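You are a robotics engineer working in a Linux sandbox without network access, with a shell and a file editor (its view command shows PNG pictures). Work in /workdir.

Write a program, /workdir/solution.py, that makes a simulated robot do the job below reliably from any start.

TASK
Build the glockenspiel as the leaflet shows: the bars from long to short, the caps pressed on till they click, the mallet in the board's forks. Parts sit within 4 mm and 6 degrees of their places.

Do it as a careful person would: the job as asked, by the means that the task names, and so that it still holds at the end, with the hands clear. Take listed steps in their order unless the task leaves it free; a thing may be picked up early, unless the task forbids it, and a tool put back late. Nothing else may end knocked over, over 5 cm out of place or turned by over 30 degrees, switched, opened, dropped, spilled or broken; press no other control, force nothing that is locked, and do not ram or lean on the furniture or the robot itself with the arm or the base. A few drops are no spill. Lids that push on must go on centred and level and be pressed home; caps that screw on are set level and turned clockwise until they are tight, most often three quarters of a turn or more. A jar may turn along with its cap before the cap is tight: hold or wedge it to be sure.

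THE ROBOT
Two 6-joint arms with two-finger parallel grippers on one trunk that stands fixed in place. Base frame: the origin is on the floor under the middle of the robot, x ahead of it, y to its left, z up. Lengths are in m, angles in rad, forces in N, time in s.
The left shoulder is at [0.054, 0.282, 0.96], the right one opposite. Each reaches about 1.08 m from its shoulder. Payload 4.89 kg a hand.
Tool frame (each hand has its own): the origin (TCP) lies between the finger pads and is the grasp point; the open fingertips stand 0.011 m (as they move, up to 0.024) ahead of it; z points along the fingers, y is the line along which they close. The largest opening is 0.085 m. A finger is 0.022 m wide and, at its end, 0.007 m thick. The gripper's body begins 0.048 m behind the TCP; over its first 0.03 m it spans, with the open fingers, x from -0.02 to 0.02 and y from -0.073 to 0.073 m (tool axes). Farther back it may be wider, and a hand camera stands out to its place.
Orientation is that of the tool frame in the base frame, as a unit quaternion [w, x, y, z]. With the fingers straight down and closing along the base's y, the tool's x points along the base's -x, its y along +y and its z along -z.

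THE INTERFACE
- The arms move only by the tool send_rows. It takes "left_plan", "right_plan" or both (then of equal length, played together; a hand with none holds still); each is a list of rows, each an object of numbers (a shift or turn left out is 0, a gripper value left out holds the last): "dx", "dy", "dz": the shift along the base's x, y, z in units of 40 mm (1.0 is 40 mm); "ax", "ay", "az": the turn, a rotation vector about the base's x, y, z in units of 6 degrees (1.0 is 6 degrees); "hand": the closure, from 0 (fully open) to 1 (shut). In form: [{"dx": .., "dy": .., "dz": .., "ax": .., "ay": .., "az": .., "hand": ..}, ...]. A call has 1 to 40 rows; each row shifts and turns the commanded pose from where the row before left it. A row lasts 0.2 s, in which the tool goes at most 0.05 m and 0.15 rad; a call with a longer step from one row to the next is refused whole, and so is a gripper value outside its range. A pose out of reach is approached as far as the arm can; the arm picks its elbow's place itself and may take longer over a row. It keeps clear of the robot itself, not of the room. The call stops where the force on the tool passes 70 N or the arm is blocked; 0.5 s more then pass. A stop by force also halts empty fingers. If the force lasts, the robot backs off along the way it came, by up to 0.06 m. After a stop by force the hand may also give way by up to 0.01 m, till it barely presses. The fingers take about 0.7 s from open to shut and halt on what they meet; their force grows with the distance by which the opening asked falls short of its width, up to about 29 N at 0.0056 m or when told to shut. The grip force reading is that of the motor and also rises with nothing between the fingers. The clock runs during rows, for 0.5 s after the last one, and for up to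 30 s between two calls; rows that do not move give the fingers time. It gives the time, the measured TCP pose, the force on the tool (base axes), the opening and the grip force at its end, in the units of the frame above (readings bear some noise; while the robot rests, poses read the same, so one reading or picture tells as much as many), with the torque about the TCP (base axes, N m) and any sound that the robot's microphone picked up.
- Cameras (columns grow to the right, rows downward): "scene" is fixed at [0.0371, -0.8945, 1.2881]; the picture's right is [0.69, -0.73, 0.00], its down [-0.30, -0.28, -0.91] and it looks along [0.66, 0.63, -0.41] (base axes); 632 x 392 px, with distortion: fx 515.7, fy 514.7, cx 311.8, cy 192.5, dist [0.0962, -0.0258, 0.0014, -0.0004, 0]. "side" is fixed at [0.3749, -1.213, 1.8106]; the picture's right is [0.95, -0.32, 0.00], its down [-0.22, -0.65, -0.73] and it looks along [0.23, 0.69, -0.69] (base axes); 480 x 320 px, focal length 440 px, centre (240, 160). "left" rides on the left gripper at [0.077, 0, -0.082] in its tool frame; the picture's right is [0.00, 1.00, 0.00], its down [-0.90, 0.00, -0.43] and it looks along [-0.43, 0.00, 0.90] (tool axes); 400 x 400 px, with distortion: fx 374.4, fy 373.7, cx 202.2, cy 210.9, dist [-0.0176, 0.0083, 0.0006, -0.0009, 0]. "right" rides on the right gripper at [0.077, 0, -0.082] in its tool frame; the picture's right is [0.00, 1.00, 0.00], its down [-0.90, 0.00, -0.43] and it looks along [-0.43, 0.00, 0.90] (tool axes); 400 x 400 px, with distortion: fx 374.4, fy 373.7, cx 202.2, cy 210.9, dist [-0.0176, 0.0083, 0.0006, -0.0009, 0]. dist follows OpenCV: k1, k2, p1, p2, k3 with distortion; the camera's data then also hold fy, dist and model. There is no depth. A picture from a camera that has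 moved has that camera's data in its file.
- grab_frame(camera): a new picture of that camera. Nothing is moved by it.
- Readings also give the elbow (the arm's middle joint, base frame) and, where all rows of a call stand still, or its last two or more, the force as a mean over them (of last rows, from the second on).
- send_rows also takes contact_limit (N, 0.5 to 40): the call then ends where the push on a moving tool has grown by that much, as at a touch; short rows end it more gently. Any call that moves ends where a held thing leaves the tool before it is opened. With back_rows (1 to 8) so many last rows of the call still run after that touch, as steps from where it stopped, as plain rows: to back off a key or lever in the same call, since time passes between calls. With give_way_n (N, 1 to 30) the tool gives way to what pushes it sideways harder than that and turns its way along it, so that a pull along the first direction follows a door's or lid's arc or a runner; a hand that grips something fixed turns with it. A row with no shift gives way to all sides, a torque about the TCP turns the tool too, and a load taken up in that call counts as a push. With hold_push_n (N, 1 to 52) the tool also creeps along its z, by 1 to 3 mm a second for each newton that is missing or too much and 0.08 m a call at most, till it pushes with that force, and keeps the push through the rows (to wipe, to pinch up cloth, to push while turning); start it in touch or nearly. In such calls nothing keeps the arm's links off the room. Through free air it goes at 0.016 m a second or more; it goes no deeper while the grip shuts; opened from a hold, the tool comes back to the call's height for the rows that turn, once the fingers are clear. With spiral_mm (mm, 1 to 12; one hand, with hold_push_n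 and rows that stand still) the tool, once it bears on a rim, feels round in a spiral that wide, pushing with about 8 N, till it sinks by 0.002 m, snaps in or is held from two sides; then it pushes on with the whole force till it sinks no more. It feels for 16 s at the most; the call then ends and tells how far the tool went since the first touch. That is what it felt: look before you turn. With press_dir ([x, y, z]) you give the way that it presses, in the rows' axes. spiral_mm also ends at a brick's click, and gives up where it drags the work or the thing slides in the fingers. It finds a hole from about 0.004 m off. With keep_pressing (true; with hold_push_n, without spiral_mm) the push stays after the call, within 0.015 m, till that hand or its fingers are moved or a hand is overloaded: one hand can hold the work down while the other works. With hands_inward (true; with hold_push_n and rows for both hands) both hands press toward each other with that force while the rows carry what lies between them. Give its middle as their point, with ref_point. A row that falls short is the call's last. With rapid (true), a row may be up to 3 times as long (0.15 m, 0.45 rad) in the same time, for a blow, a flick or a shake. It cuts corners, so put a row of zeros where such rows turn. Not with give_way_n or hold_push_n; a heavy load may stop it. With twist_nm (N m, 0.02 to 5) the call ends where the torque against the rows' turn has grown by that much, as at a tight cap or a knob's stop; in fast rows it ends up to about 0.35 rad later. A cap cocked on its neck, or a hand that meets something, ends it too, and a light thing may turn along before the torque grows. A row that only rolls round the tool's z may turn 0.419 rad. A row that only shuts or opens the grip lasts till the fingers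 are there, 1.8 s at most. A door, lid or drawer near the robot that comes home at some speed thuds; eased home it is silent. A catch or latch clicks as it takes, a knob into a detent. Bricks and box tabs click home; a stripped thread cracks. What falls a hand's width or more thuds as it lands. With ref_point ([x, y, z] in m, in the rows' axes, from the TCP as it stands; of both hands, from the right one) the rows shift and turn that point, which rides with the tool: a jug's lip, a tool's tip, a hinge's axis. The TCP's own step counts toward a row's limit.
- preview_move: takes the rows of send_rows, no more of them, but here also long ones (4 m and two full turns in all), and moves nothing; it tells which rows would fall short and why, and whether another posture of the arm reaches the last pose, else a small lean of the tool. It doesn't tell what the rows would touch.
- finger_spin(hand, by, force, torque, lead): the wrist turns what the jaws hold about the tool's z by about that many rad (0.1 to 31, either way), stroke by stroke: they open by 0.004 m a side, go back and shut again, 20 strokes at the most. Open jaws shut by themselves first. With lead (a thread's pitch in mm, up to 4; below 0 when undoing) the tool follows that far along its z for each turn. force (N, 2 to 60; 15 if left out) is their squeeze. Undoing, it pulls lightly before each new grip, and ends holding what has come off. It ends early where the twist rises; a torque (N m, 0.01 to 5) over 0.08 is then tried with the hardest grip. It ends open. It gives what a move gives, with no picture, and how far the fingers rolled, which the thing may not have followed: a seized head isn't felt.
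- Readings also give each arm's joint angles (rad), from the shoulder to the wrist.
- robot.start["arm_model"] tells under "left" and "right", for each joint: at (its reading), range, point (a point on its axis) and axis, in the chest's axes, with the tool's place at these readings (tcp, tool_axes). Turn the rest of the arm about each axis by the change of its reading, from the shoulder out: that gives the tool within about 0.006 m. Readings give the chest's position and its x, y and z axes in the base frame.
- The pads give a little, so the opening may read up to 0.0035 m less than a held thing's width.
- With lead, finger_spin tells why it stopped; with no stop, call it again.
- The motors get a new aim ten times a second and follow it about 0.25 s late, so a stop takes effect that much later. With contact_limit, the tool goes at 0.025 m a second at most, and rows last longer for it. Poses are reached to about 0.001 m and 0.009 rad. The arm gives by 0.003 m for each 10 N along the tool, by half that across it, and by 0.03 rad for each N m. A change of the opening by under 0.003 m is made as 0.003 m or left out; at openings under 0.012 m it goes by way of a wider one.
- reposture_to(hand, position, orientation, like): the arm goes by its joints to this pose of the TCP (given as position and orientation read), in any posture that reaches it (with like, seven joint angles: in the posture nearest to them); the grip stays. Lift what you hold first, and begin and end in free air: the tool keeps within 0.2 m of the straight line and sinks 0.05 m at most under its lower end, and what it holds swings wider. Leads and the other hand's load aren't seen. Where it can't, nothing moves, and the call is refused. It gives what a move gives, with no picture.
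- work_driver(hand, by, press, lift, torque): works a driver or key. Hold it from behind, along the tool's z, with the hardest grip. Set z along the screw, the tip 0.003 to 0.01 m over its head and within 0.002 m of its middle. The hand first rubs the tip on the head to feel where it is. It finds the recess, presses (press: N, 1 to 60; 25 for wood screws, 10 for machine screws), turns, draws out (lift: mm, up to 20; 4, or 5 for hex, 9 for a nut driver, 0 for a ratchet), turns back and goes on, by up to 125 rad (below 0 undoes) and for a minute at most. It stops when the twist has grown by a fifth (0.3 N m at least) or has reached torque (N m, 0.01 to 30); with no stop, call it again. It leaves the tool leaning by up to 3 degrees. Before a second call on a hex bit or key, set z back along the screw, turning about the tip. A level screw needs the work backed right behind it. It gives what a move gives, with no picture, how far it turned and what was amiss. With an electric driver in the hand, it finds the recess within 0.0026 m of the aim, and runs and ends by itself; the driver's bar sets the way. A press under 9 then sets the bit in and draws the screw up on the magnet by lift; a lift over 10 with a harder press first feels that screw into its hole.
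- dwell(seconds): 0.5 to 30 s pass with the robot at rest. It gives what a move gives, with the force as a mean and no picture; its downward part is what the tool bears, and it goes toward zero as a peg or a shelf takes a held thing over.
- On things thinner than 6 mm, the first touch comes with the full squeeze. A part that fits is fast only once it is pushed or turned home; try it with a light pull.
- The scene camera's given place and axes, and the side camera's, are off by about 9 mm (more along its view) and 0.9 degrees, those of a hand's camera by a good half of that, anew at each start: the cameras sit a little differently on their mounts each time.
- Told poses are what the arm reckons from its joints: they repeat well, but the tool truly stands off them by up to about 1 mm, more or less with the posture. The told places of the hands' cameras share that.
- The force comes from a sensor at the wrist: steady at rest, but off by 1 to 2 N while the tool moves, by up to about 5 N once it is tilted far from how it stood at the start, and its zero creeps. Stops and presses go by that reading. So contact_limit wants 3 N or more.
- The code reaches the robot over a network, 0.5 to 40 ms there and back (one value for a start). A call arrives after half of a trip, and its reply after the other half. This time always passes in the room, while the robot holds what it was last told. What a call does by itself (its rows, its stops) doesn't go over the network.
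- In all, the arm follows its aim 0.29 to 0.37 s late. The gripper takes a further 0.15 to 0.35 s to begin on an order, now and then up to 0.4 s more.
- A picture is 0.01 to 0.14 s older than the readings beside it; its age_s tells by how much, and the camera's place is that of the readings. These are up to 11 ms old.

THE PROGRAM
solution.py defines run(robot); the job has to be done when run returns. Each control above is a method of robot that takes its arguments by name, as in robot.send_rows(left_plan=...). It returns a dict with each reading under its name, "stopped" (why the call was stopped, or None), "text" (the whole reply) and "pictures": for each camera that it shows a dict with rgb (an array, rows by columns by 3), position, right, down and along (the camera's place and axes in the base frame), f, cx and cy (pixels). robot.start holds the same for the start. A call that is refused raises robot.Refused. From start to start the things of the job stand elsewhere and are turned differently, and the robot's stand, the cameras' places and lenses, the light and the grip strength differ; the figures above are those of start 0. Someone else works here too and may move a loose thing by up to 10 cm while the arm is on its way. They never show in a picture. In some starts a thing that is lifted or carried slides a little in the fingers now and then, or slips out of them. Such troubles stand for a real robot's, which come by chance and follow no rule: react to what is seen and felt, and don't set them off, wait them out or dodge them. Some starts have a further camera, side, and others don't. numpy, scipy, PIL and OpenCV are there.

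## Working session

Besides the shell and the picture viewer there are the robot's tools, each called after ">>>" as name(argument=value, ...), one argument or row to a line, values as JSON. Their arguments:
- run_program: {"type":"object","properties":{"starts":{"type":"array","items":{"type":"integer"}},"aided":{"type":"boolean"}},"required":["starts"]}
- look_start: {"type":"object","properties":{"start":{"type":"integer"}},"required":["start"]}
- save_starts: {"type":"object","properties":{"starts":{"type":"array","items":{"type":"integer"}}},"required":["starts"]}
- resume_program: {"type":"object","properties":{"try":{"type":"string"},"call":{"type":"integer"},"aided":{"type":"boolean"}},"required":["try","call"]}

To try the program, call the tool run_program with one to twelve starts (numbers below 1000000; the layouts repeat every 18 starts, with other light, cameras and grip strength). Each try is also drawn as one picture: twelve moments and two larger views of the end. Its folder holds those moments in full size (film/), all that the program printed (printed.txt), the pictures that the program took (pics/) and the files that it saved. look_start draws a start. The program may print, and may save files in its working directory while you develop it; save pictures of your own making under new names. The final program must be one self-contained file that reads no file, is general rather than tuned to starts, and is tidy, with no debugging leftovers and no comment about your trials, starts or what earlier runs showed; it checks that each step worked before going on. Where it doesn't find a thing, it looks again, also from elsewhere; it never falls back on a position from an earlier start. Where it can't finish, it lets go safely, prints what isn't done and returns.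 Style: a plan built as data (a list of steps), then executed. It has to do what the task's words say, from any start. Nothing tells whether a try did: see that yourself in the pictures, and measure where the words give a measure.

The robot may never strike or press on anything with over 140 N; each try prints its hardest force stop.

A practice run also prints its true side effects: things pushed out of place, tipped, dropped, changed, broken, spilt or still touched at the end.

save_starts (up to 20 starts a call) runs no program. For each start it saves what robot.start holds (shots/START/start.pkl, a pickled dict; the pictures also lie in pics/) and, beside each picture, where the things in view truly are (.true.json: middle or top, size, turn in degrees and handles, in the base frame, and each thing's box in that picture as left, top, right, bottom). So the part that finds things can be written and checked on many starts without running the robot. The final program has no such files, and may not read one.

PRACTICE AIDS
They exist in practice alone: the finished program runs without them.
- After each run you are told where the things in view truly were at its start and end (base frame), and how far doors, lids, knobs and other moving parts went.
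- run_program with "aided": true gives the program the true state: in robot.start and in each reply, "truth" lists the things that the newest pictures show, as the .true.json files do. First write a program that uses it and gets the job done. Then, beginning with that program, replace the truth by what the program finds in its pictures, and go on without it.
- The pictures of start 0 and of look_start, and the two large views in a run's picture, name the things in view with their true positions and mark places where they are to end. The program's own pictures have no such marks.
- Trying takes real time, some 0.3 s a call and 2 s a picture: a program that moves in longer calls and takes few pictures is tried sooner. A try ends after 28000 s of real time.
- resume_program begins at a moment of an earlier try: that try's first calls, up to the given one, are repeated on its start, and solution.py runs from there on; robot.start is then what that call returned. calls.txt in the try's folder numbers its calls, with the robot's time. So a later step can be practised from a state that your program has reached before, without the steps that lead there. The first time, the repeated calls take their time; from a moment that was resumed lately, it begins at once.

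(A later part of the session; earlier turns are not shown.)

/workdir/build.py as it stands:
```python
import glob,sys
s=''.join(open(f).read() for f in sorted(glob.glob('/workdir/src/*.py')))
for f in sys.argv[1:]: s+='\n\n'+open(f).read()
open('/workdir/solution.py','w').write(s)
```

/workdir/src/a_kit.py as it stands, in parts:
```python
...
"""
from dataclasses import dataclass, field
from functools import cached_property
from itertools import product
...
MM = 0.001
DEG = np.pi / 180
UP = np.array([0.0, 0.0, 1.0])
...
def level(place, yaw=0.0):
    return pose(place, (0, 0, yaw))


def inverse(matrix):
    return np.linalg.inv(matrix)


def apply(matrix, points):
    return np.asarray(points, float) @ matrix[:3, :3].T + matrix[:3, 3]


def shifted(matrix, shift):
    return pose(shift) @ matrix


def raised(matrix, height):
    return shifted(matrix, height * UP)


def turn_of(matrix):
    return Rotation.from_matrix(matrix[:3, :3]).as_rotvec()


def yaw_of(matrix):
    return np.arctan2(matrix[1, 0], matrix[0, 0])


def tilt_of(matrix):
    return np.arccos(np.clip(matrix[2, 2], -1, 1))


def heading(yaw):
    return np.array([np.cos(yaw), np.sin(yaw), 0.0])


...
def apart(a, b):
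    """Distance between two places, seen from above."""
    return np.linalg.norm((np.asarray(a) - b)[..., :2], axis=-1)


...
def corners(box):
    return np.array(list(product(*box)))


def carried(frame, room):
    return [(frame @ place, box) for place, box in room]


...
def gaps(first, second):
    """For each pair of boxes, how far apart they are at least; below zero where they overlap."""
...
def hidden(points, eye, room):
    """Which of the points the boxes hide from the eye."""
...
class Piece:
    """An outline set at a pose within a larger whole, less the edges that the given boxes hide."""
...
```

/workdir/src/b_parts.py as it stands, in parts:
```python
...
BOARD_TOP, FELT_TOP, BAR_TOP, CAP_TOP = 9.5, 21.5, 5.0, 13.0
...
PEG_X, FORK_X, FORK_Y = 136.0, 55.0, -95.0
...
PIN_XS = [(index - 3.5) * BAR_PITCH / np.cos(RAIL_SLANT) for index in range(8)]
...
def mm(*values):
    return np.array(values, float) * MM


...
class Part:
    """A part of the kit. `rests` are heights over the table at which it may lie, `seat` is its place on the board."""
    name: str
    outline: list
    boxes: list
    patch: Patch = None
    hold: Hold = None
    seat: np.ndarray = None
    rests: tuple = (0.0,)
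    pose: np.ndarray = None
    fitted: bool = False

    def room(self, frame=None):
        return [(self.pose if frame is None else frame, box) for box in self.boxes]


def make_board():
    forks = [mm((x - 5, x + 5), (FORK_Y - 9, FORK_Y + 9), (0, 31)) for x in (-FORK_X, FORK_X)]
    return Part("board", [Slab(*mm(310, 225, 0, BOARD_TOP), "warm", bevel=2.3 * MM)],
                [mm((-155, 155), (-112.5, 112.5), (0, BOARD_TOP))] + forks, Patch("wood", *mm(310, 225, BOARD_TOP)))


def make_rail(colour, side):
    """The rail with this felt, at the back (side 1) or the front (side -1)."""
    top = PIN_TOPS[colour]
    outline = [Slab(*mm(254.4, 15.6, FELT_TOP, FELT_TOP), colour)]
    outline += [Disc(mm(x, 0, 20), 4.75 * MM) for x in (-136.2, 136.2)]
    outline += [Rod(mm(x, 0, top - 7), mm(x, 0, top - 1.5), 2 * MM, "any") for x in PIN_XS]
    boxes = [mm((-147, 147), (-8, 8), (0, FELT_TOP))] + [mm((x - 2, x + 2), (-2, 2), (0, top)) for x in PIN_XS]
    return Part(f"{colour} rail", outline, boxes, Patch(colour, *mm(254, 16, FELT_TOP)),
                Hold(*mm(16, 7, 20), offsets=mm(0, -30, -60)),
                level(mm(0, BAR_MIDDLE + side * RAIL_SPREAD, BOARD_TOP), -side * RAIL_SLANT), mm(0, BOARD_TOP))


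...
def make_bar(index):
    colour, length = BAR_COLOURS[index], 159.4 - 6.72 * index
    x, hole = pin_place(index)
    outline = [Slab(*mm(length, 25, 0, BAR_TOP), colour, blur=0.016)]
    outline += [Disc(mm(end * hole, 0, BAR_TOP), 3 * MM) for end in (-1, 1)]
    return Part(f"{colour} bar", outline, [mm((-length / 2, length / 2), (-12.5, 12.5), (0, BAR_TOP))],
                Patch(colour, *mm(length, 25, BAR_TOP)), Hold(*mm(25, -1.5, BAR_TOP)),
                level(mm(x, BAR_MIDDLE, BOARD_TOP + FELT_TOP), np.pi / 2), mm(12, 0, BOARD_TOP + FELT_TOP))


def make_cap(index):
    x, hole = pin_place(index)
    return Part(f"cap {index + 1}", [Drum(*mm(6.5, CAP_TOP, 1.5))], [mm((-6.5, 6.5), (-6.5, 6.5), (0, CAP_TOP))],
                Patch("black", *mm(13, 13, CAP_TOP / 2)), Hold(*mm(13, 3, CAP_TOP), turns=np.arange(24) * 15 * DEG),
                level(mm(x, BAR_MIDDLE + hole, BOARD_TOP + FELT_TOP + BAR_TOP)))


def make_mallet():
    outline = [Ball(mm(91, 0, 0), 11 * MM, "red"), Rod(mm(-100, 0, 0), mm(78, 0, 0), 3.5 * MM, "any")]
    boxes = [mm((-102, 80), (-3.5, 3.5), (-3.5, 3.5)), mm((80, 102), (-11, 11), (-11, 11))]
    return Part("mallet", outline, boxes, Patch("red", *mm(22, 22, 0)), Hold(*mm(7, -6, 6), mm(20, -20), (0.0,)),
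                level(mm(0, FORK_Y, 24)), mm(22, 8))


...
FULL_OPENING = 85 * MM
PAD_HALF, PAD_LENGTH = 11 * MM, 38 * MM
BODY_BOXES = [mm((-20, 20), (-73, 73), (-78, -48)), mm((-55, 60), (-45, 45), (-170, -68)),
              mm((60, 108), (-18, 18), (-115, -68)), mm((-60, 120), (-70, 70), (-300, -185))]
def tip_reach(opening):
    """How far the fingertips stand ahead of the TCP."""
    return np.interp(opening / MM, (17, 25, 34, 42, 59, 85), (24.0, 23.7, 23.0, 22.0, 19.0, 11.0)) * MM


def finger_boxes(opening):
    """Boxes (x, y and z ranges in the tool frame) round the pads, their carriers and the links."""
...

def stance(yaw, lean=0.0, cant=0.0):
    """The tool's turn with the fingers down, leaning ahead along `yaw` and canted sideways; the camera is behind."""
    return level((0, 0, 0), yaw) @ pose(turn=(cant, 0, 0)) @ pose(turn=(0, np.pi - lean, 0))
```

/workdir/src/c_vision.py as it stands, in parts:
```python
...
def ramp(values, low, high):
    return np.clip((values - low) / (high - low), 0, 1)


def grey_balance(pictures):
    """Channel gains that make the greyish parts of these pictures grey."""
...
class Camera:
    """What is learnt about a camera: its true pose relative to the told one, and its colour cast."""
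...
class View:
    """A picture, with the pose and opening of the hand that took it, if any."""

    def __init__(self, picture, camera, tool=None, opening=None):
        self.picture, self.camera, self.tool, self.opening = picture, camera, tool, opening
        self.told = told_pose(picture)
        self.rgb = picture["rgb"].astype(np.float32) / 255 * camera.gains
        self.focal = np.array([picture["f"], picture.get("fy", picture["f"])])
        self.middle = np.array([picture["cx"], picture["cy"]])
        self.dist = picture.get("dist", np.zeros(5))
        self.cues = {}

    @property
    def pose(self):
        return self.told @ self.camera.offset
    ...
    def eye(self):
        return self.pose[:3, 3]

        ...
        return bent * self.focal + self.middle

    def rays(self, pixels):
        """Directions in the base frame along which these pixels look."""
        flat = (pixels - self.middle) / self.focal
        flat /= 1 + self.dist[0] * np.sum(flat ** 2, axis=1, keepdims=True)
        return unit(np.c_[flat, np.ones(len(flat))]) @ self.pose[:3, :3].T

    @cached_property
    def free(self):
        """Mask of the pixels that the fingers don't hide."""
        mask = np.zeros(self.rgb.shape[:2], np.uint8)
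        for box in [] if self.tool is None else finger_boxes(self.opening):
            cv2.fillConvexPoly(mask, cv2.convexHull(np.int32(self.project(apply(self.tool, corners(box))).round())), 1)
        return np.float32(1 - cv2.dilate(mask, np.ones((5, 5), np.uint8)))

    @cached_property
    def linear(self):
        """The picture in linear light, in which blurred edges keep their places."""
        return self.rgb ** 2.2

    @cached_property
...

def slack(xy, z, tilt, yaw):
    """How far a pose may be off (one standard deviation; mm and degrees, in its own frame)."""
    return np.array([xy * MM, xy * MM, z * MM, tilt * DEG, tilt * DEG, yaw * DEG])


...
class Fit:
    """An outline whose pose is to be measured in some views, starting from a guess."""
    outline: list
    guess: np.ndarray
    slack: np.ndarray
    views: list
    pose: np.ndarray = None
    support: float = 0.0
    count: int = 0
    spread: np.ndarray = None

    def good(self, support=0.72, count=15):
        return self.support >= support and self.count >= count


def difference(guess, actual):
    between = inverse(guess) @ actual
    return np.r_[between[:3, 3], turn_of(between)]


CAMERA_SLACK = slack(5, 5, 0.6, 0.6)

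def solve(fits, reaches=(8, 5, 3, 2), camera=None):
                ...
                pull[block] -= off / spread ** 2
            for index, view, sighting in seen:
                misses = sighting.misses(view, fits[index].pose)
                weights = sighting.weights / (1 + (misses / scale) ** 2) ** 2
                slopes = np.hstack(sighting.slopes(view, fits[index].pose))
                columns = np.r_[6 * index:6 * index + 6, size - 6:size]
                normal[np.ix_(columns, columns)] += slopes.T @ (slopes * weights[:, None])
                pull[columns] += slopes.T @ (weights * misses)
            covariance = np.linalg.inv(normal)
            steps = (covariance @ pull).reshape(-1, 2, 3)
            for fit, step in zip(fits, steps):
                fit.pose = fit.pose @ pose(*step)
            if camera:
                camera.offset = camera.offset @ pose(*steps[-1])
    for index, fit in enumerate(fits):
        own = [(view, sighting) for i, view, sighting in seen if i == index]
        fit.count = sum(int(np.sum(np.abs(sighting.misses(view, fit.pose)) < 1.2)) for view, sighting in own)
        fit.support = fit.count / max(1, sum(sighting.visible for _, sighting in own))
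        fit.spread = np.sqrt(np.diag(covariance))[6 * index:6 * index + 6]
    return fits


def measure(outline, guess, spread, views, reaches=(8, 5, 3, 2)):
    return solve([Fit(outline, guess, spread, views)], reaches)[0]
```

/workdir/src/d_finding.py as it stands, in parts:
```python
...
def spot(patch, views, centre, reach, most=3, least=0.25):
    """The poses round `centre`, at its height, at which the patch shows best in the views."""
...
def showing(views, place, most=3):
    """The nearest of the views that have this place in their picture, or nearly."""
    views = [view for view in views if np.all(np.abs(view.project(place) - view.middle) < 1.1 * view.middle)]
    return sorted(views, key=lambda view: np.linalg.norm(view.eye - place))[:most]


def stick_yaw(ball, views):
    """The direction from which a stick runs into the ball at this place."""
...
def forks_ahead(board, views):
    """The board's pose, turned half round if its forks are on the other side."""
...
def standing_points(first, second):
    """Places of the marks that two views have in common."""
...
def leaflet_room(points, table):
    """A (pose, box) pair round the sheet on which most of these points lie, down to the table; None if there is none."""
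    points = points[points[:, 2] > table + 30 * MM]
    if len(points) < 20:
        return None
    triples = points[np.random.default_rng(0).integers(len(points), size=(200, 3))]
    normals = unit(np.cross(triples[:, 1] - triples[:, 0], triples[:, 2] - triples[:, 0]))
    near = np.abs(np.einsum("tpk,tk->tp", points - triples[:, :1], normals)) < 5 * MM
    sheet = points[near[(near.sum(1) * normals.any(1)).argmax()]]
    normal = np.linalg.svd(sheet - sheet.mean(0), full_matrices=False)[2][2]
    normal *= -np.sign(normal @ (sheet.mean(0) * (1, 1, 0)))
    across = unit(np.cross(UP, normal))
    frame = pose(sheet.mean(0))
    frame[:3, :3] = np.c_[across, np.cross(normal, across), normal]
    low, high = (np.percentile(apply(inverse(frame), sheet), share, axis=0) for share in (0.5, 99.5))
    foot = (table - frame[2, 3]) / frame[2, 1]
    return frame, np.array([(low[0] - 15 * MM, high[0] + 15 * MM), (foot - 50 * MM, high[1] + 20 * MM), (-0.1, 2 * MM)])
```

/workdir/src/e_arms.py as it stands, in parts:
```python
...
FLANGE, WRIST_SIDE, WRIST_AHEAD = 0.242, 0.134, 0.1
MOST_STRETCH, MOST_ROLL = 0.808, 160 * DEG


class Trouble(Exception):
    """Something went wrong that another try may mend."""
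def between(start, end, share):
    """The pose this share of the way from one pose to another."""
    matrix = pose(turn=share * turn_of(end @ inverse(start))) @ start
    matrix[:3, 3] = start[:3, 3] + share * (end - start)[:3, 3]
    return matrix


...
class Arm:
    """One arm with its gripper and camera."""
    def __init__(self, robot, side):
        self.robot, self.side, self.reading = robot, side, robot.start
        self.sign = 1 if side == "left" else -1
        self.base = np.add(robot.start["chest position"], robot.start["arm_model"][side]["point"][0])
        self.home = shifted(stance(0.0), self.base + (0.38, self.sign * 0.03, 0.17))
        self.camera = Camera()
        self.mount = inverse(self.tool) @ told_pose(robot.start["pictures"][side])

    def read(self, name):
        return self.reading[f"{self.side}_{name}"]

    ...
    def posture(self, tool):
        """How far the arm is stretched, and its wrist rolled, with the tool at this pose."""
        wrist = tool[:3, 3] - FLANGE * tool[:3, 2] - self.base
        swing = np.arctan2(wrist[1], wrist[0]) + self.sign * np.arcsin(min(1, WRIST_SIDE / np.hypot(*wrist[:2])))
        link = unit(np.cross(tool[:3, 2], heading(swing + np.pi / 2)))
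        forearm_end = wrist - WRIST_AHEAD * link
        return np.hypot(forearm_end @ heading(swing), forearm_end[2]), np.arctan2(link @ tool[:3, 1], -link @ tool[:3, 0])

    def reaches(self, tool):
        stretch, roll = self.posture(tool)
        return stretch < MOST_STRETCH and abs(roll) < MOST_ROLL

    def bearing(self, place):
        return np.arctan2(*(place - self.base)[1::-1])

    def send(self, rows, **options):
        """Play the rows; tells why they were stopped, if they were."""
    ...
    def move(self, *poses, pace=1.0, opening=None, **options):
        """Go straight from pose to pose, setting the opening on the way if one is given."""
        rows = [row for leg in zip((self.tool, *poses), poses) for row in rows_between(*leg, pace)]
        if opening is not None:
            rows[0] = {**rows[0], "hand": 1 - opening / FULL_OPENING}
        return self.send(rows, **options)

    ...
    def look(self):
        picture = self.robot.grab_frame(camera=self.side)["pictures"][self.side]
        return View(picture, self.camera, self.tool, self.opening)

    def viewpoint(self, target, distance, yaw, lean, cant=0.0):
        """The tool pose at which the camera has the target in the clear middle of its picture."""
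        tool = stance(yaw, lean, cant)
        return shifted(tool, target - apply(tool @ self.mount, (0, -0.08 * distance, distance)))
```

View /workdir/v/a.png

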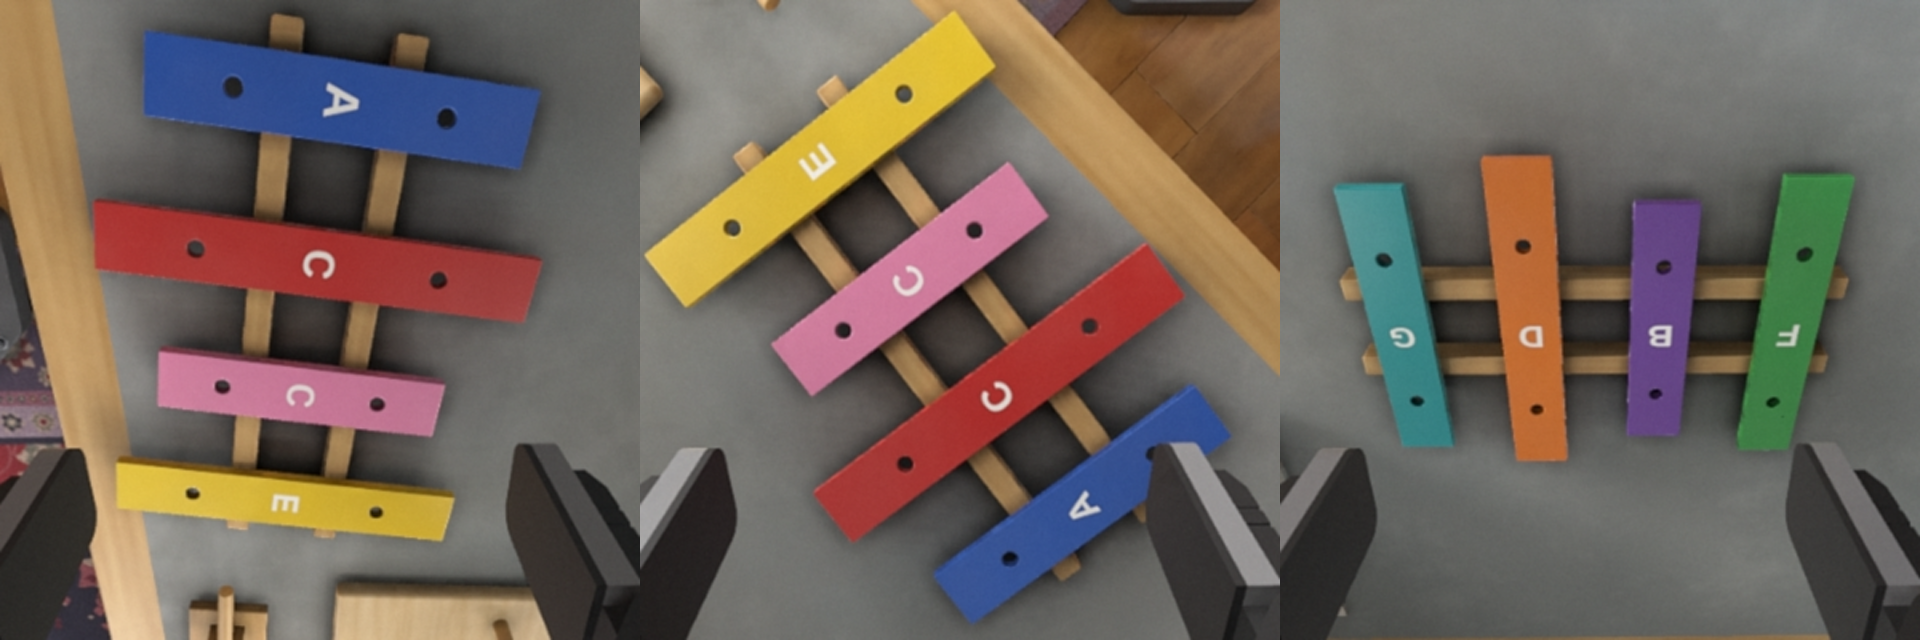

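```bash
cd /workdir && python3 - <<'EOF'
s=open('src/a_kit.py').read()
s=s.replace("from dataclasses import dataclass, field\n","from copy import copy\nfrom dataclasses import dataclass, field\n")
open('src/a_kit.py','w').write(s)

s=open('src/c_vision.py').read()
s=s.replace('''    """A picture, with the pose and opening of the hand that took it, if any."""

    def __init__(self, picture, camera, tool=None, opening=None):
        self.picture, self.camera, self.tool, self.opening = picture, camera, tool, opening
''','''    """A picture. `free` masks the pixels that nothing close to the lens hides."""

    def __init__(self, picture, camera):
        self.picture, self.camera = picture, camera
''')
s=s.replace('''        self.cues = {}

    @property
    def pose''','''        self.free = np.ones(self.rgb.shape[:2], np.float32)
        self.cues = {}

    @property
    def pose''')
a=s.index('    @cached_property\n    def free'); b=s.index('    @cached_property\n    def linear')
s=s[:a]+'''    def behind(self, room):
        """This view, less the pixels that these boxes hide."""
        rows, columns = self.free.shape
        pixels = np.stack(np.meshgrid(np.arange(0.5, columns, 2), np.arange(0.5, rows, 2)), -1)
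        mask = hidden(self.eye + self.rays(pixels.reshape(-1, 2)), self.eye, room).reshape(pixels.shape[:2])
        view = copy(self)
        view.free = self.free * (1 - cv2.resize(cv2.dilate(np.uint8(mask), np.ones((3, 3))), (columns, rows)))
        return view

'''+s[b:]
s=s.replace('''def slack(xy, z, tilt, yaw):
    """How far a pose may be off (one standard deviation; mm and degrees, in its own frame)."""
    return np.array([xy * MM, xy * MM, z * MM, tilt * DEG, tilt * DEG, yaw * DEG])
''','''def slack(shift, turn):
    """How far a pose may be off along and about its own axes (one standard deviation; mm and degrees)."""
    return np.r_[mm(*shift), np.multiply(turn, DEG)]
''')
s=s.replace("CAMERA_SLACK = slack(5, 5, 0.6, 0.6)","CAMERA_SLACK = slack((5, 5, 5), (0.6, 0.6, 0.6))")
s=s.replace("    spread: np.ndarray = None\n","").replace("        fit.spread = np.sqrt(np.diag(covariance))[6 * index:6 * index + 6]\n","")
s=s.replace('''            covariance = np.linalg.inv(normal)
            steps = (covariance @ pull).reshape(-1, 2, 3)''','''            steps = np.linalg.solve(normal, pull).reshape(-1, 2, 3)''')
open('src/c_vision.py','w').write(s)

s=open('src/b_parts.py').read()
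s=s.replace('''    """A part of the kit. `rests` are heights over the table at which it may lie, `seat` is its place on the board."""''','''    """A part of the kit.

    `seat` is its place on the board, `rests` are heights over the table at which it may lie, and
    `rack` is the boxes of what it lies on at the first of them.
    """''')
s=s.replace("    pose: np.ndarray = None\n    fitted","    rack: tuple = ()\n    pose: np.ndarray = None\n    fitted")
s=s.replace('''    name: str
    outline: list''','''    kind: str
    name: str
    outline: list''')
s=s.replace('Part("board", [','Part("board", "board", [').replace('Part(f"{colour} rail"','Part("rail", f"{colour} rail"').replace('Part(f"{colour} bar"','Part("bar", f"{colour} bar"').replace('Part(f"cap {','Part("cap", f"cap {').replace('Part("mallet", outline','Part("mallet", "mallet", outline')
s=s.replace("mm(12, 0, BOARD_TOP + FELT_TOP))","mm(12, 0, BOARD_TOP + FELT_TOP),\n                [mm((x - 5, x + 5), (-45, 45), (-12, 0)) for x in (-20, 20)])")
s=s.replace('''                level(mm(0, FORK_Y, 24)), mm(22, 8))''','''                level(mm(0, FORK_Y, 24)), mm(22, 8), rack)''')
s=s.replace('''    return Part("mallet"''','''    rack = [mm((-70, 70), (-18, 18), (-22, -17))] + [mm((x - 8, x + 8), (-9, 9), (-22, 8)) for x in (-FORK_X, FORK_X)]
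    return Part("mallet"''')
s=s.replace('''def stance(''','''def hand_room(opening):
    return [(np.eye(4), box) for box in finger_boxes(opening) + BODY_BOXES]


def stance(''')
open('src/b_parts.py','w').write(s)

s=open('src/e_arms.py').read()
s=s.replace('''        self.home = shifted(stance(0.0), self.base + (0.38, self.sign * 0.03, 0.17))
        self.camera = Camera()
''','''        self.camera, self.table = Camera(), USUAL_TABLE
''')
s=s.replace("MOST_STRETCH, MOST_ROLL = 0.808, 160 * DEG\n","MOST_STRETCH, MOST_ROLL = 0.808, 160 * DEG\nUSUAL_TABLE = 0.72  # only where the search begins: each arm measures the table's height for itself\n")
s=s.replace('''        return View(picture, self.camera, self.tool, self.opening)
''','''        return View(picture, self.camera).behind([(self.tool, box) for box in finger_boxes(self.opening)])

    def settle(self, target, points):
        """Go to the target from above, again and again, till these points of the tool's frame are right over their places."""
        for _ in range(5):
            self.move(raised(target, 8 * MM) @ pose(turn=np.array([0.7, 0.7, 1.2]) * DEG), target)
            if apart(apply(self.tool, points), apply(target, points)).max() < 0.35 * MM:
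                return

    def parking(self, swing):
        """A pose close to the arm's base and high up, in this direction or farther out."""
        swing = self.sign * max(self.sign * swing, 5 * DEG)
        return shifted(stance(swing), self.base + 0.38 * heading(swing) + 0.17 * UP)
''')
open('src/e_arms.py','w').write(s)
EOF
cat > src/f_grasps.py <<'EOF'


# ---------------------------------------------------------------- choosing a grasp

LEANS = np.arange(0, 46, 5) * DEG
CANTS = np.array([0, -12, 12, -22, 22]) * DEG
SPARES = mm(16, 9)
RELEASE_SPARE = 7 * MM
# A bar is let go this far over its seat, since the fingers are as thick as the gap to the next bar.
DROPS = {"rail": 0.0, "bar": 7.5 * MM, "cap": 0.0, "mallet": 0.5 * MM}


@dataclass
class Grasp:
    """`held` is the part's pose in the tool frame; the turns say which of its like sides is taken and seated."""
    arm: Arm
    held: np.ndarray
    opening: float
    pick_turn: float
    seat_turn: float


def grip_pose(hold, lean, cant, offset, facing, floor):
    """The tool's pose in a part's frame, with the covered piece of the pads centred on it and the tips over the floor."""
    tool = stance(facing, lean, cant)
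    pad = apply(tool, [(x, 0, tip_reach(hold.width) - back) for x in np.linspace(-PAD_HALF, PAD_HALF, 12)
                       for back in np.linspace(0, PAD_LENGTH, 39)])
    sag = hold.width / 2 * abs(np.sin(cant))
    height = max(hold.low - 0.5 * sag, floor + 1.5 * sag + 1.2 * MM) - pad[:, 2].min()
    covered = pad[pad[:, 2] + height < max(hold.high, pad[:, 2].min() + height + MM)].mean(0)
    return shifted(tool, (offset - covered[0], -covered[1], height))


def crowding(tool, opening, room):
    """A cost for how near the hand comes to things; infinite if it would touch one."""
    gap = gaps(carried(tool, hand_room(opening)), room).min(0)
    return np.inf if gap.min() < 0.3 * MM else 12 * np.sum(ramp(-gap, -6 * MM, 0) ** 2)


def strain(arm, tool):
    """A cost for how awkward a pose is for the arm; infinite if it is out of reach."""
    stretch, roll = arm.posture(raised(tool, 30 * MM))
    if stretch > MOST_STRETCH or abs(roll) > MOST_ROLL:
        return np.inf
    return 25 * ramp(stretch, 0.775, MOST_STRETCH) + 10 * stretch + 4 * roll ** 2


def best_turn(arm, frame, turns, grip, openings, room):
    """Cost, turn and opening with which the arm gets best at a part that lies at this pose."""
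    tools = [frame @ level((0, 0, 0), turn) @ grip for turn in turns]
    options = [(strain(arm, tool) + 5 * rank, turn, opening, tool)
               for turn, tool in zip(turns, tools) for rank, opening in enumerate(openings)]
    best = np.inf, None, None
    for cost, turn, opening, tool in sorted(options, key=lambda option: option[0]):
        if cost < best[0]:
            best = min(best, (cost + crowding(tool, opening, room), turn, opening), key=lambda option: option[0])
    return best


def plan_grasp(part, goal, arms, room):
    """The easiest grasp by which one arm can take the part and bring it to the goal; None if there is none."""
    hold = part.hold
    cants = CANTS if part.kind in ("bar", "mallet") else CANTS[:1]
    facings = HALF_TURNS if part.kind == "mallet" else (0.0,)
    liked_lean = 15 * DEG if part.kind == "bar" else 5 * DEG
    ways = [((0.5 * abs(lean - liked_lean) + 3 * abs(cant)) / DEG + 0.2 * abs(offset - hold.offsets[0]) / MM,
             (lean, cant, offset, facing)) for lean, cant, offset, facing in product(LEANS, cants, hold.offsets, facings)]
    best_cost, best = np.inf, None
    for (cost, way), arm in product(sorted(ways), arms):
        if cost >= best_cost:
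            break
        grip = grip_pose(hold, *way, floor=arm.table - part.pose[2, 3])
        if min(gaps([(grip, box) for box in BODY_BOXES], part.room(np.eye(4))).flat) < 2 * MM:
            continue
        seat_cost, seat_turn, _ = best_turn(arm, raised(goal, DROPS[part.kind]), hold.turns, grip,
                                            [hold.width + RELEASE_SPARE], room)
        if cost + seat_cost < best_cost:
            pick_cost, pick_turn, opening = best_turn(arm, part.pose, hold.turns, grip, hold.width + SPARES, room)
            if cost + seat_cost + pick_cost < best_cost:
                best_cost, best = cost + seat_cost + pick_cost, Grasp(arm, inverse(grip), opening, pick_turn, seat_turn)
    return best
EOF
cat > src/g_bench.py <<'EOF'


# ---------------------------------------------------------------- the bench: what lies where

CRUISE = 62 * MM
# Looks: the place (ahead of the board, toward the arm's side, up), the camera's distance, its yaw and lean in degrees.
BOARD_LOOKS = [((0, 0, 0), 0.45, 0, 0), ((0, 0.03, 0), 0.33, -50, 10), ((-0.05, 0, 0), 0.3, 0, 30),
               ((0, 0, 0), 0.33, 70, 10), ((-0.14, 0, 0), 0.33, 25, -15)]
SIDE_LOOKS = [((-0.08, 0.24, 0), 0.42, 30, -5), ((0.1, 0.24, 0), 0.42, 0, 0), ((0.12, 0.47, 0), 0.42, 10, 0),
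              ((-0.08, 0.47, 0), 0.42, -20, -5)]
LEAFLET_LOOKS = [((0.27, 0, 0.1), 0.6, 5, 30), ((0.27, 0, 0.1), 0.6, 22, 30)]

FOUND_SLACK = slack((4, 4, 4), (2, 2, 3))
ROUND_SLACK = slack((4, 4, 0.5), (0.1, 0.1, 0.1))
BOARD_SLACK = slack((3, 3, 1), (0.1, 0.1, 1))
PLAY_SLACK = slack((0.5, 0.5, 0.1), (0.02, 0.02, 0.15))
WIDE = (14, 9, 5, 3, 2)


class Bench:
    """The arms, and what is known of the things on the table."""

    def __init__(self, robot):
        self.robot = robot
        self.arms = [Arm(robot, side) for side in ("left", "right")]
        self.board, self.mallet = make_board(), make_mallet()
        self.rails = [make_rail("red", 1), make_rail("green", -1)]
        self.bars = [make_bar(index) for index in range(8)]
        self.caps = [make_cap(index) for index in range(8)]
        self.parts = [*self.rails, *self.bars, *self.caps, self.mallet]
        self.leaflet = []
        self.busy = None

    @property
    def table(self):
        return (self.busy or self.arms[0]).table

    @property
    def built(self):
        return [self.board] + [part for part in self.parts if part.fitted]

    def room(self, without=None):
        """The room that everything known takes, but for one part."""
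        room = [(raised(np.eye(4), self.table), np.array([(-2, 2), (-2, 2), (-0.1, 0)]))] + self.leaflet
        for part in [self.board] + self.parts:
            if part.pose is not None:
                room += part.room() if part is not without else []
                if not part.fitted and abs(part.pose[2, 3] - self.table - part.rests[0]) < 3 * MM:
                    room += [(part.pose, box) for box in part.rack]
        return room

    # ------------------------------------------------------------ getting about

    def park(self, arm):
        known = self.board.pose is not None
        swing = arm.bearing(self.board.pose[:3, 3]) + arm.sign * 35 * DEG if known else arm.bearing(arm.tool[:3, 3])
        self.travel(arm, arm.parking(swing), opening=FULL_OPENING)
        self.busy = None

    def over(self, tool, load=(), height=CRUISE):
        """The tool pose, raised as far as needed to have the hand and its load this high over the table."""
        lowest = min(apply(frame, corners(box))[:, 2].min() for frame, box in carried(tool, hand_room(0) + list(load)))
        return raised(tool, max(0, self.table + height - lowest))

    def travel(self, arm, target, load=(), opening=None):
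        """Go up, across and down to the target, by a way that is in reach and clear of the leaflet."""
        if self.busy not in (None, arm):
            self.park(self.busy)
        self.busy = arm
        start, end = self.over(arm.tool, load), self.over(target, load)
        shape = hand_room(arm.opening) + list(load)

        def fault(middle):
            way = [between(*leg, share) for leg in ((start, middle), (middle, end)) for share in np.arange(1, 6) / 6]
            near = [gaps(carried(tool, shape), self.leaflet).min() < 10 * MM for tool in way if self.leaflet]
            return sum(not arm.reaches(tool) for tool in way) + 10 * sum(near)

        half = between(start, end, 0.5)
        inward = -heading(arm.bearing(half[:3, 3]))
        middles = [pose(half[:3, 3] + pull * inward, turn_of(level((0, 0, 0), turn) @ half))
                   for turn in HALF_TURNS for pull in (0, 0.05, 0.1, 0.15, 0.2)]
        middle = middles[0] if fault(middles[0]) == 0 else min(middles, key=fault)
        if start[2, 3] > arm.tool[2, 3] + 3 * MM:
            arm.move(start, pace=0.5)
        stopped = arm.move(middle, end, target, pace=0.6 if load else 1.0, opening=opening)
        if stopped or np.linalg.norm((arm.tool - target)[:3, 3]) > 10 * MM:
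            raise Trouble(f"the {arm.side} arm didn't get through ({stopped or 'it fell short'})")

    def look_at(self, arm, target, distance, yaw=0.0, lean=0.0):
        """A view of the target, as near to the wished direction as the arm gets; None if it can't be had."""
        for more in np.arange(0, 46 * DEG - lean, 5 * DEG):
            tool = arm.viewpoint(target, distance, arm.bearing(target) + yaw * (1 - more / (70 * DEG)), lean + more)
            if arm.reaches(tool) and crowding(tool, FULL_OPENING, self.room()) == 0:
                self.travel(arm, tool, opening=FULL_OPENING)
                return arm.look()
        return None

    def tour(self, arm, looks, centre, turn=0.0):
        """Views for a list of looks round `centre`, all turned by `turn`."""
        frame = level((*centre[:2], arm.table), np.arctan2(centre[1], centre[0]))
        views = [self.look_at(arm, apply(frame, np.multiply(place, (1, arm.sign, 1))), distance,
                              arm.sign * yaw * DEG + turn, lean * DEG) for place, distance, yaw, lean in looks]
        return [view for view in views if view]

    def nearer_arm(self, place):
        return min(self.arms, key=lambda arm: apart(arm.base, place) - 0.1 * (arm is self.busy))

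    # ------------------------------------------------------------ the first survey

    def board_guesses(self):
        """Places where the board may be, the likeliest first: from the scene camera, then all over the hands' range."""
        picture = self.robot.grab_frame(camera="scene")["pictures"]["scene"]
        view = View(picture, Camera(gains=grey_balance([picture])))
        middle = np.mean([self.robot.start[f"{arm.side}_position"] for arm in self.arms], axis=0)
        fits = [measure(self.board.outline, guess, slack((20, 20, 5), (1, 1, 5)), [view], (6, 4, 3, 2))
                for guess in spot(self.board.patch, [view], np.r_[middle[:2], self.table], 0.7, most=5, least=0.1)]
        seen = [fit.pose[:3, 3] for fit in sorted(fits, key=lambda fit: -fit.support) if fit.good(0.5, 50)]
        ahead = np.arctan2(middle[1], middle[0])
        return seen + [0.8 * heading(ahead + turn * DEG) + self.table * UP for turn in (0, 20, -20, 40, -40)]

    def find_board(self):
        for arm in self.arms:
            self.park(arm)
        for place in self.board_guesses():
            for view in self.tour(self.nearer_arm(place), BOARD_LOOKS[:1], place):
                for guess in spot(self.board.patch, [view], np.r_[place[:2], self.table], 0.4):
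                    fit = measure(self.board.outline, guess, slack((10, 10, 20), (1, 1, 3)), [view], WIDE)
                    if fit.good(0.7, 150):
                        self.board.pose = level(fit.pose[:3, 3], yaw_of(fit.pose))
                        for arm in sorted(self.arms, key=lambda arm: arm is not self.busy):
                            self.park(arm)
                        return
        raise Trouble("the board is nowhere to be seen")

    def calibrate(self, arm):
        """Learn the camera's mounting and the table's height from views of the board; gives those views."""
        views = self.tour(arm, BOARD_LOOKS, self.board.pose[:3, 3])
        if len(views) < 3:
            return views
        arm.camera.gains = grey_balance([view.picture for view in views])
        views = [view.rebalanced() for view in views]
        guess = min(spot(self.board.patch, views, self.board.pose[:3, 3], 0.35, most=1) or [self.board.pose],
                    key=lambda frame: apart(frame[:3, 3], self.board.pose[:3, 3]))
        fit = Fit(self.board.outline, guess, slack((10, 10, 20), (0.05, 0.05, 3)), views)
        solve([fit], (20, 14, 10, 6, 4, 2, 2), arm.camera)
        if not fit.good(0.8, 600):
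            arm.camera.offset = np.eye(4)
            raise Trouble(f"the {arm.side} camera's views of the board don't agree")
        self.board.pose, arm.table = forks_ahead(fit.pose, views), fit.pose[2, 3]
        return views

    def survey(self):
        self.find_board()
        views = []
        for arm in sorted(self.arms, key=lambda arm: apart(arm.base, self.board.pose[:3, 3])):
            views += self.calibrate(arm)
            if not self.leaflet:
                pair = self.tour(arm, LEAFLET_LOOKS, self.board.pose[:3, 3])
                self.leaflet = leaflet_room(standing_points(*pair), arm.table) if len(pair) == 2 else []
            views += self.tour(arm, SIDE_LOOKS, self.board.pose[:3, 3])
        for part in self.parts:
            if part.kind != "cap":
                self.find(part, views, self.board.pose[:3, 3], 0.72, part.rests[:1])
        for cap, fit in zip(self.caps, self.candidates(self.caps[0], views, self.board.pose[:3, 3], 0.72, most=20)):
            cap.pose = fit.pose

    # ------------------------------------------------------------ loose parts

    def measure_loose(self, part, guess, views, reaches=WIDE):
        piece = Piece(part.outline, np.eye(4), carried(inverse(guess), self.room(without=part)[1:]))
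        return measure([piece], guess, ROUND_SLACK if part.kind == "cap" else FOUND_SLACK, views, reaches)

    def candidates(self, part, views, centre, reach, rests=None, most=3):
        """Good fits of the part round `centre` where no other part is known to be, the best first."""
        fits = []
        for rest in part.rests if rests is None else rests:
            for guess in spot(part.patch, views, np.r_[centre[:2], self.table + rest], reach, most):
                near = showing(views, guess[:3, 3])
                if part.kind == "mallet":
                    guess = level(guess[:3, 3], stick_yaw(guess[:3, 3], near)) @ pose(-part.outline[0].centre)
                if near:
                    fits.append(self.measure_loose(part, guess, near, (5, 3, 2) if part.kind == "cap" else WIDE))
        taken = [other.pose[:3, 3] for other in self.parts if other is not part and other.pose is not None]
        for fit in sorted(fits, key=lambda fit: -fit.support * min(1, fit.count / 40)):
            if fit.good(0.8 if part.kind == "cap" else 0.72) and all(apart(fit.pose[:3, 3], at) > 11 * MM for at in taken):
                taken.append(fit.pose[:3, 3])
                yield fit

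    def find(self, part, views, centre, reach, rests=None):
        fit = next(self.candidates(part, views, centre, reach, rests, most=8 if part.kind == "cap" else 3), None)
        part.pose = fit.pose if fit else None
        return fit is not None

    def confirm(self, part, view):
        """Measure a loose part in a close view; tells whether it lies where it was thought to."""
        was = part.pose
        guess = level((*was[:2, 3], self.table), yaw_of(was)) if part.kind == "cap" else was
        fit = self.measure_loose(part, guess, [view])
        if fit.good():
            part.pose = fit.pose
            return True
        if not self.find(part, [view], was[:3, 3], 0.2):
            self.search(part, was[:3, 3])
        return False

    def search(self, part, near=None):
        """Look for a part from ever new places, first round `near`, then all over the table."""
        middle = self.board.pose[:3, 3]
        frame = level((*middle[:2], self.table), np.arctan2(middle[1], middle[0]))
        places = [apply(frame, (ahead, aside, 0)) for ahead in (-0.14, 0.1) for aside in (-0.5, -0.25, 0, 0.25, 0.5)]
        if near is not None:
            places = [np.r_[near[:2], self.table]] + sorted(places, key=lambda place: apart(place, near))
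        for (yaw, lean), place in product(((0, -10), (50 * DEG, 0)), places):
            view = self.look_at(self.nearer_arm(place), place, 0.38, yaw, lean * DEG)
            if view and self.find(part, [view], place, 0.35):
                return
        raise Trouble(f"the {part.name} is nowhere to be seen")

    # ------------------------------------------------------------ the instrument

    def piece(self, part, frame):
        """A part of the instrument as an outline in this frame, less what the other parts hide."""
        others = [box for other in self.built if other is not part for box in other.room()]
        return Piece(part.outline, inverse(frame) @ part.pose, carried(inverse(frame), others))

    def track(self, views):
        """Measure the board with all that is on it, then each rail within its play; tells whether it was seen."""
        was = self.board.pose
        fit = measure([self.piece(part, was) for part in self.built], was, BOARD_SLACK, views, WIDE)
        if not fit.good(0.65, 40):
            return False
        for part in self.built:
            part.pose = fit.pose @ inverse(was) @ part.pose
        for rail in self.rails:
            if rail.fitted:
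                fit = measure([self.piece(rail, rail.pose)], rail.pose, PLAY_SLACK, views, (3, 2, 2))
                rail.pose = fit.pose if fit.good(0.6, 20) else rail.pose
        return True

    def goal(self, part):
        """Where the part belongs now: bars and caps go by the pins, the rest by the board."""
        seat = self.board.pose @ part.seat
        if part.kind in ("bar", "cap") and all(rail.fitted for rail in self.rails):
            index = (self.bars if part.kind == "bar" else self.caps).index(part)
            back, front = (apply(rail.pose, mm(PIN_XS[index], 0, FELT_TOP)) for rail in self.rails)
            if part.kind == "cap":
                return level(back + BAR_TOP * MM * UP, yaw_of(seat))
            return level((back + front) / 2, np.arctan2(*(back - front)[1::-1]))
        return seat
EOF
cat > src/h_build.py <<'EOF'


# ---------------------------------------------------------------- building

POISE = 22 * MM
TOUCH = 5.0
CAP_PUSH = 48.0
HELD_SLACKS = {"rail": slack((3, 0.7, 1.5), (0.5, 3, 0.5)), "bar": slack((3, 0.7, 1.5), (1.5, 3, 0.7)),
               "cap": slack((3, 0.7, 0.4), (1, 2, 0.01)), "mallet": slack((3, 0.7, 2), (0.01, 3, 0.7))}
SEATED_SLACK = slack((2, 2, 3), (3, 3, 2))


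def turned(frame, turn):
    return frame @ level((0, 0, 0), turn)


class Builder:
    """Takes the parts and fits them, one at a time."""

    def __init__(self, bench):
        self.bench = bench

    def choose(self, part):
        """A grasp for the part; of the caps, which are all alike, the nearest one that can be taken."""
        bench = self.bench
        if part.kind == "cap":
            loose = [cap for cap in bench.caps if not cap.fitted and cap.pose is not None]
            others = sorted(loose, key=lambda cap: apart(cap.pose[:3, 3], bench.goal(part)[:3, 3]))
            for place in [cap.pose for cap in others]:
                other = next(cap for cap in loose + [part] if cap.pose is place)
                part.pose, other.pose = other.pose, part.pose
                grasp = plan_grasp(part, bench.goal(part), bench.arms, bench.room(without=part))
                if grasp:
                    return grasp
        if part.pose is None:
            bench.search(part)
        grasp = plan_grasp(part, bench.goal(part), bench.arms, bench.room(without=part))
        if grasp is None:
            raise Trouble(f"no hand gets at the {part.name}")
        return grasp

    def pick(self, part):
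        bench = self.bench
        for _ in range(4):
            grasp = self.choose(part)
            arm, part.pose = grasp.arm, turned(part.pose, grasp.pick_turn)
            bench.travel(arm, bench.over(part.pose @ inverse(grasp.held)), opening=grasp.opening)
            if bench.confirm(part, arm.look()):
                break
        else:
            raise Trouble(f"the {part.name} doesn't stay where it was seen")
        tool = part.pose @ inverse(grasp.held)
        arm.move(raised(tool, 30 * MM))
        if arm.move(tool, contact_limit=TOUCH):
            raise Trouble(f"the fingers met something on their way to the {part.name}")
        arm.grip(0.0)
        grasp.held = inverse(arm.tool) @ part.pose
        self.check_grip(part, arm)
        self.see_held(part, grasp)
        return grasp

    def check_grip(self, part, arm):
        if not -4.5 * MM < arm.opening - part.hold.width < 3 * MM:
            raise Trouble(f"the {part.name} isn't in the hand")

    def see_held(self, part, grasp):
        """Measure how the part lies in the hand; gives the view, less what the part hides."""
        arm = grasp.arm
        self.check_grip(part, arm)
        view = arm.look()
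        fit = measure(part.outline, arm.tool @ grasp.held, HELD_SLACKS[part.kind], [view], WIDE)
        if not fit.good(0.6, 10):
            raise Trouble(f"the {part.name} doesn't lie in the hand as it should")
        grasp.held = inverse(arm.tool) @ fit.pose
        return view.behind(part.room(fit.pose))

    def tool_for(self, part, grasp, height):
        """The tool pose that has the held part this high over its seat."""
        return raised(turned(self.bench.goal(part), grasp.seat_turn), height) @ inverse(grasp.held)

    def align(self, part, grasp):
        """Bring the held part right over its seat, measuring both in the same pictures."""
        bench, arm = self.bench, grasp.arm
        load = part.room(grasp.held)
        first = self.tool_for(part, grasp, 50 * MM)
        if part.kind == "rail":
            end = apply(turned(bench.goal(part), grasp.seat_turn), mm(-PEG_X, 0, 0))
            first = shifted(first, end - apply(first @ arm.mount, (0, -0.04, 0.24)))
        bench.travel(arm, bench.over(first, load), load)
        views = []
        for _ in range(5):
            views = views[:1] + [self.see_held(part, grasp)]
            if not bench.track(views):
                raise Trouble("the board isn't where it was")
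            target = self.tool_for(part, grasp, POISE)
            ends = apply(grasp.held, corners(part.boxes[0]))
            off = apply(arm.tool, ends) - apply(target, ends)
            if np.abs(off[:, :2]).max() < 0.5 * MM and np.abs(off[:, 2]).max() < 2 * MM:
                return
            if np.abs(off).max() > 40 * MM:
                bench.travel(arm, raised(target, 30 * MM), load)
            arm.settle(target, ends)

    def height_left(self, part, grasp):
        return (grasp.arm.tool @ grasp.held - self.bench.goal(part))[2, 3]

    def lower(self, part, grasp):
        """Lower the part onto its pegs or pins; tells whether it went on."""
        arm, drop = grasp.arm, DROPS[part.kind]
        arm.move(raised(arm.tool, drop - self.height_left(part, grasp)), contact_limit=TOUCH)
        if part.kind == "cap":
            arm.send([{}] * 6, hold_push_n=CAP_PUSH, press_dir=[0, 0, -1], spiral_mm=4)
        return self.height_left(part, grasp) < drop + 4 * MM

    def inspect(self, part, arm, turn):
        """Look at a part just let go; tells whether it sits on its seat."""
        bench = self.bench
        arm.move(raised(arm.tool, 50 * MM), pace=0.4)
        view = arm.look()
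        part.pose = turned(bench.goal(part), turn)
        bench.track([view.behind(part.room())])
        part.pose = goal = turned(bench.goal(part), turn)
        fit = measure([bench.piece(part, goal)], goal, SEATED_SLACK, [view], WIDE)
        off = difference(goal, fit.pose)
        if fit.good(0.6, 10) and np.all(np.abs(off[:3]) < 2.5 * MM) and np.all(np.abs(off[3:5]) < 3 * DEG):
            part.pose = turned(goal @ level((*off[:2], 0), off[5]), -turn)
            part.fitted = True
        else:
            part.pose = fit.pose if fit.good() else None
        return part.fitted

    def fit(self, part):
        grasp = self.pick(part)
        arm = grasp.arm
        part.pose = None
        for _ in range(3):
            self.align(part, grasp)
            if self.lower(part, grasp):
                break
        else:
            raise Trouble(f"the {part.name} won't go on")
        arm.grip(max(part.hold.width + RELEASE_SPARE, 15 * MM))
        if not self.inspect(part, arm, grasp.seat_turn):
            raise Trouble(f"the {part.name} doesn't sit right")


def run(robot):
    bench = Bench(robot)
    builder = Builder(bench)
    bench.survey()
    for part in bench.parts:
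        builder.fit(part)
    bench.park(bench.busy)
EOF
python3 - <<'EOF'
s=open('/workdir/src/d_finding.py').read()
s=s.replace('''    """A (pose, box) pair round the sheet on which most of these points lie, down to the table; None if there is none."""''','''    """The room of the sheet on which most of these points lie, down to the table."""''').replace("    if len(points) < 20:\n        return None","    if len(points) < 20:\n        return []")
s=s.replace('''    return frame, np.array([(low[0] - 15 * MM, high[0] + 15 * MM), (foot - 50 * MM, high[1] + 20 * MM), (-0.1, 2 * MM)])''','''    margin = 20 * MM
    return [(frame, np.array([(low[0] - margin, high[0] + margin), (foot - 0.05, high[1] + margin), (-0.1, 2 * MM)]))]''')
open('/workdir/src/d_finding.py','w').write(s)
s=open('/workdir/src/c_vision.py').read()
s=s.replace('''        self.rgb = picture["rgb"].astype(np.float32) / 255 * camera.gains
''','').replace("self.free = np.ones(self.rgb.shape[:2], np.float32)",'self.free = np.ones(picture["rgb"].shape[:2], np.float32)')
s=s.replace('''    @cached_property
    def linear''','''    @cached_property
    def rgb(self):
        return np.float32(self.picture["rgb"]) / 255 * self.camera.gains

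    @cached_property
    def linear''')
open('/workdir/src/c_vision.py','w').write(s)
s=open('/workdir/src/g_bench.py').read()
s=s.replace("        views = [view.rebalanced() for view in views]\n","")
s=s.replace('''        guess = min(spot(self.board.patch, views, self.board.pose[:3, 3], 0.35, most=1) or [self.board.pose],
                    key=lambda frame: apart(frame[:3, 3], self.board.pose[:3, 3]))
''','''        guess = (spot(self.board.patch, views, self.board.pose[:3, 3], 0.35, most=1) or [self.board.pose])[0]
''')
open('/workdir/src/g_bench.py','w').write(s)
EOF
cat > d_log.py <<'EOF'
# ---- dev recorder
import pickle as _pk, time as _tm, traceback as _tb, sys as _sys
_LOG=open('log.txt','w'); _REC=[]; _N=[0]; _VIEWS=[]
def _l(*a): print(*a,file=_LOG,flush=True)
def _f(T): return '(%.1f %.1f %.1f|y%.1f t%.1f)'%(*(T[:3,3]*1000),np.degrees(yaw_of(T)),np.degrees(tilt_of(T)))
def _d(d): return '(%.2f %.2f %.2f|%.2f %.2f %.2f)'%(*(d[:3]*1000),*np.degrees(d[3:]))
class _Rec:
    def __init__(s,r): s._r=r; s.start=r.start; s.Refused=r.Refused
    def __getattr__(s,n):
        def call(**k):
            r=getattr(s._r,n)(**k); _N[0]+=1
            for c,p in (r.get('pictures') or {}).items(): p['call']=_N[0]
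            q=dict(r); q['pictures']={c:{a:b for a,b in p.items() if a!='rgb'} for c,p in (r.get('pictures') or {}).items()}
            _REC.append((n,k,q))
            if n!='grab_frame' and n!='preview_move':
                h='left' if 'left_plan' in k or k.get('hand')=='left' else 'right'; rows=k.get(h+'_plan',[])
                o={a:b for a,b in k.items() if 'plan' not in a}
                ex={a:b for a,b in r.items() if not a.startswith(('left_','right_','chest')) and a not in('text','pictures','stopped','time_s','truth')}
                _l('   #%d %s %s n%d'%(_N[0],_sys._getframe(3).f_code.co_name,h[0],len(rows)),o or '','t%.0f'%r['time_s'],np.round(np.array(r[h+'_position'])*1000,1),'F',r[h+'_contact_force'],'w%.1f'%(r[h+'_width']*1000),r['stopped'] or '',ex or '')
            return r
        return call
_solve=solve
def solve(fits,*a,**k):
    _solve(fits,*a,**k); fr=_sys._getframe(1)
    while fr.f_code.co_name in('measure','measure_loose','<listcomp>'): fr=fr.f_back
    for f in fits:
        who=fr.f_code.co_name; p=fr.f_locals.get('part'); 
        _VIEWS.append((who,f))if 'KEEP' in globals() else 0
        if who!='candidates' or f.support>0.5: _l('  fit',who,getattr(p,'name','') if who!='track' else len(f.outline),[v.picture.get('call') for v in f.views],_f(f.pose),'d',_d(difference(f.guess,f.pose)),'sup %.2f n%d'%(f.support,f.count))
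    if len(a)>1: _l('  camera',_d(difference(np.eye(4),a[1].offset)),a[1].gains)
    return fits
_pg=plan_grasp
def plan_grasp(part,*a,**k):
    t=_tm.process_time(); g=_pg(part,*a,**k)
    if g is None: _l('plan',part.name,'NONE',_f(part.pose))
    else:
        T=inverse(g.held); _l('plan',part.name,_f(part.pose),g.arm.side,'lean %.0f cant %.0f'%(np.degrees(np.arcsin(-T[2,0])),np.degrees(np.arcsin(T[2,1]))),'x %.0f open %.0f turns %.0f %.0f'%(T[0,3]*1000,g.opening*1000,np.degrees(g.pick_turn),np.degrees(g.seat_turn)),'%.1fs'%(_tm.process_time()-t))
    return g
_ti=Trouble.__init__
def _tinit(s,*a): _l('TROUBLE #%d'%_N[0],*a); _ti(s,*a)
Trouble.__init__=_tinit
_run=run
def run(robot):
    t=_tm.time()
    try: _run(_Rec(robot))
    except BaseException: _l(_tb.format_exc()); print(_tb.format_exc()[-400:])
    finally:
        st=dict(robot.start)
        _pk.dump((st,_REC),open('rec.pkl','wb')); _l('real %.0f cpu %.0f'%(_tm.time()-t,_tm.process_time()))
EOF
python3 build.py d_log.py && python3 -c "exec(open('solution.py').read())"; rm -f log.txt
```

```text
(no output)
```

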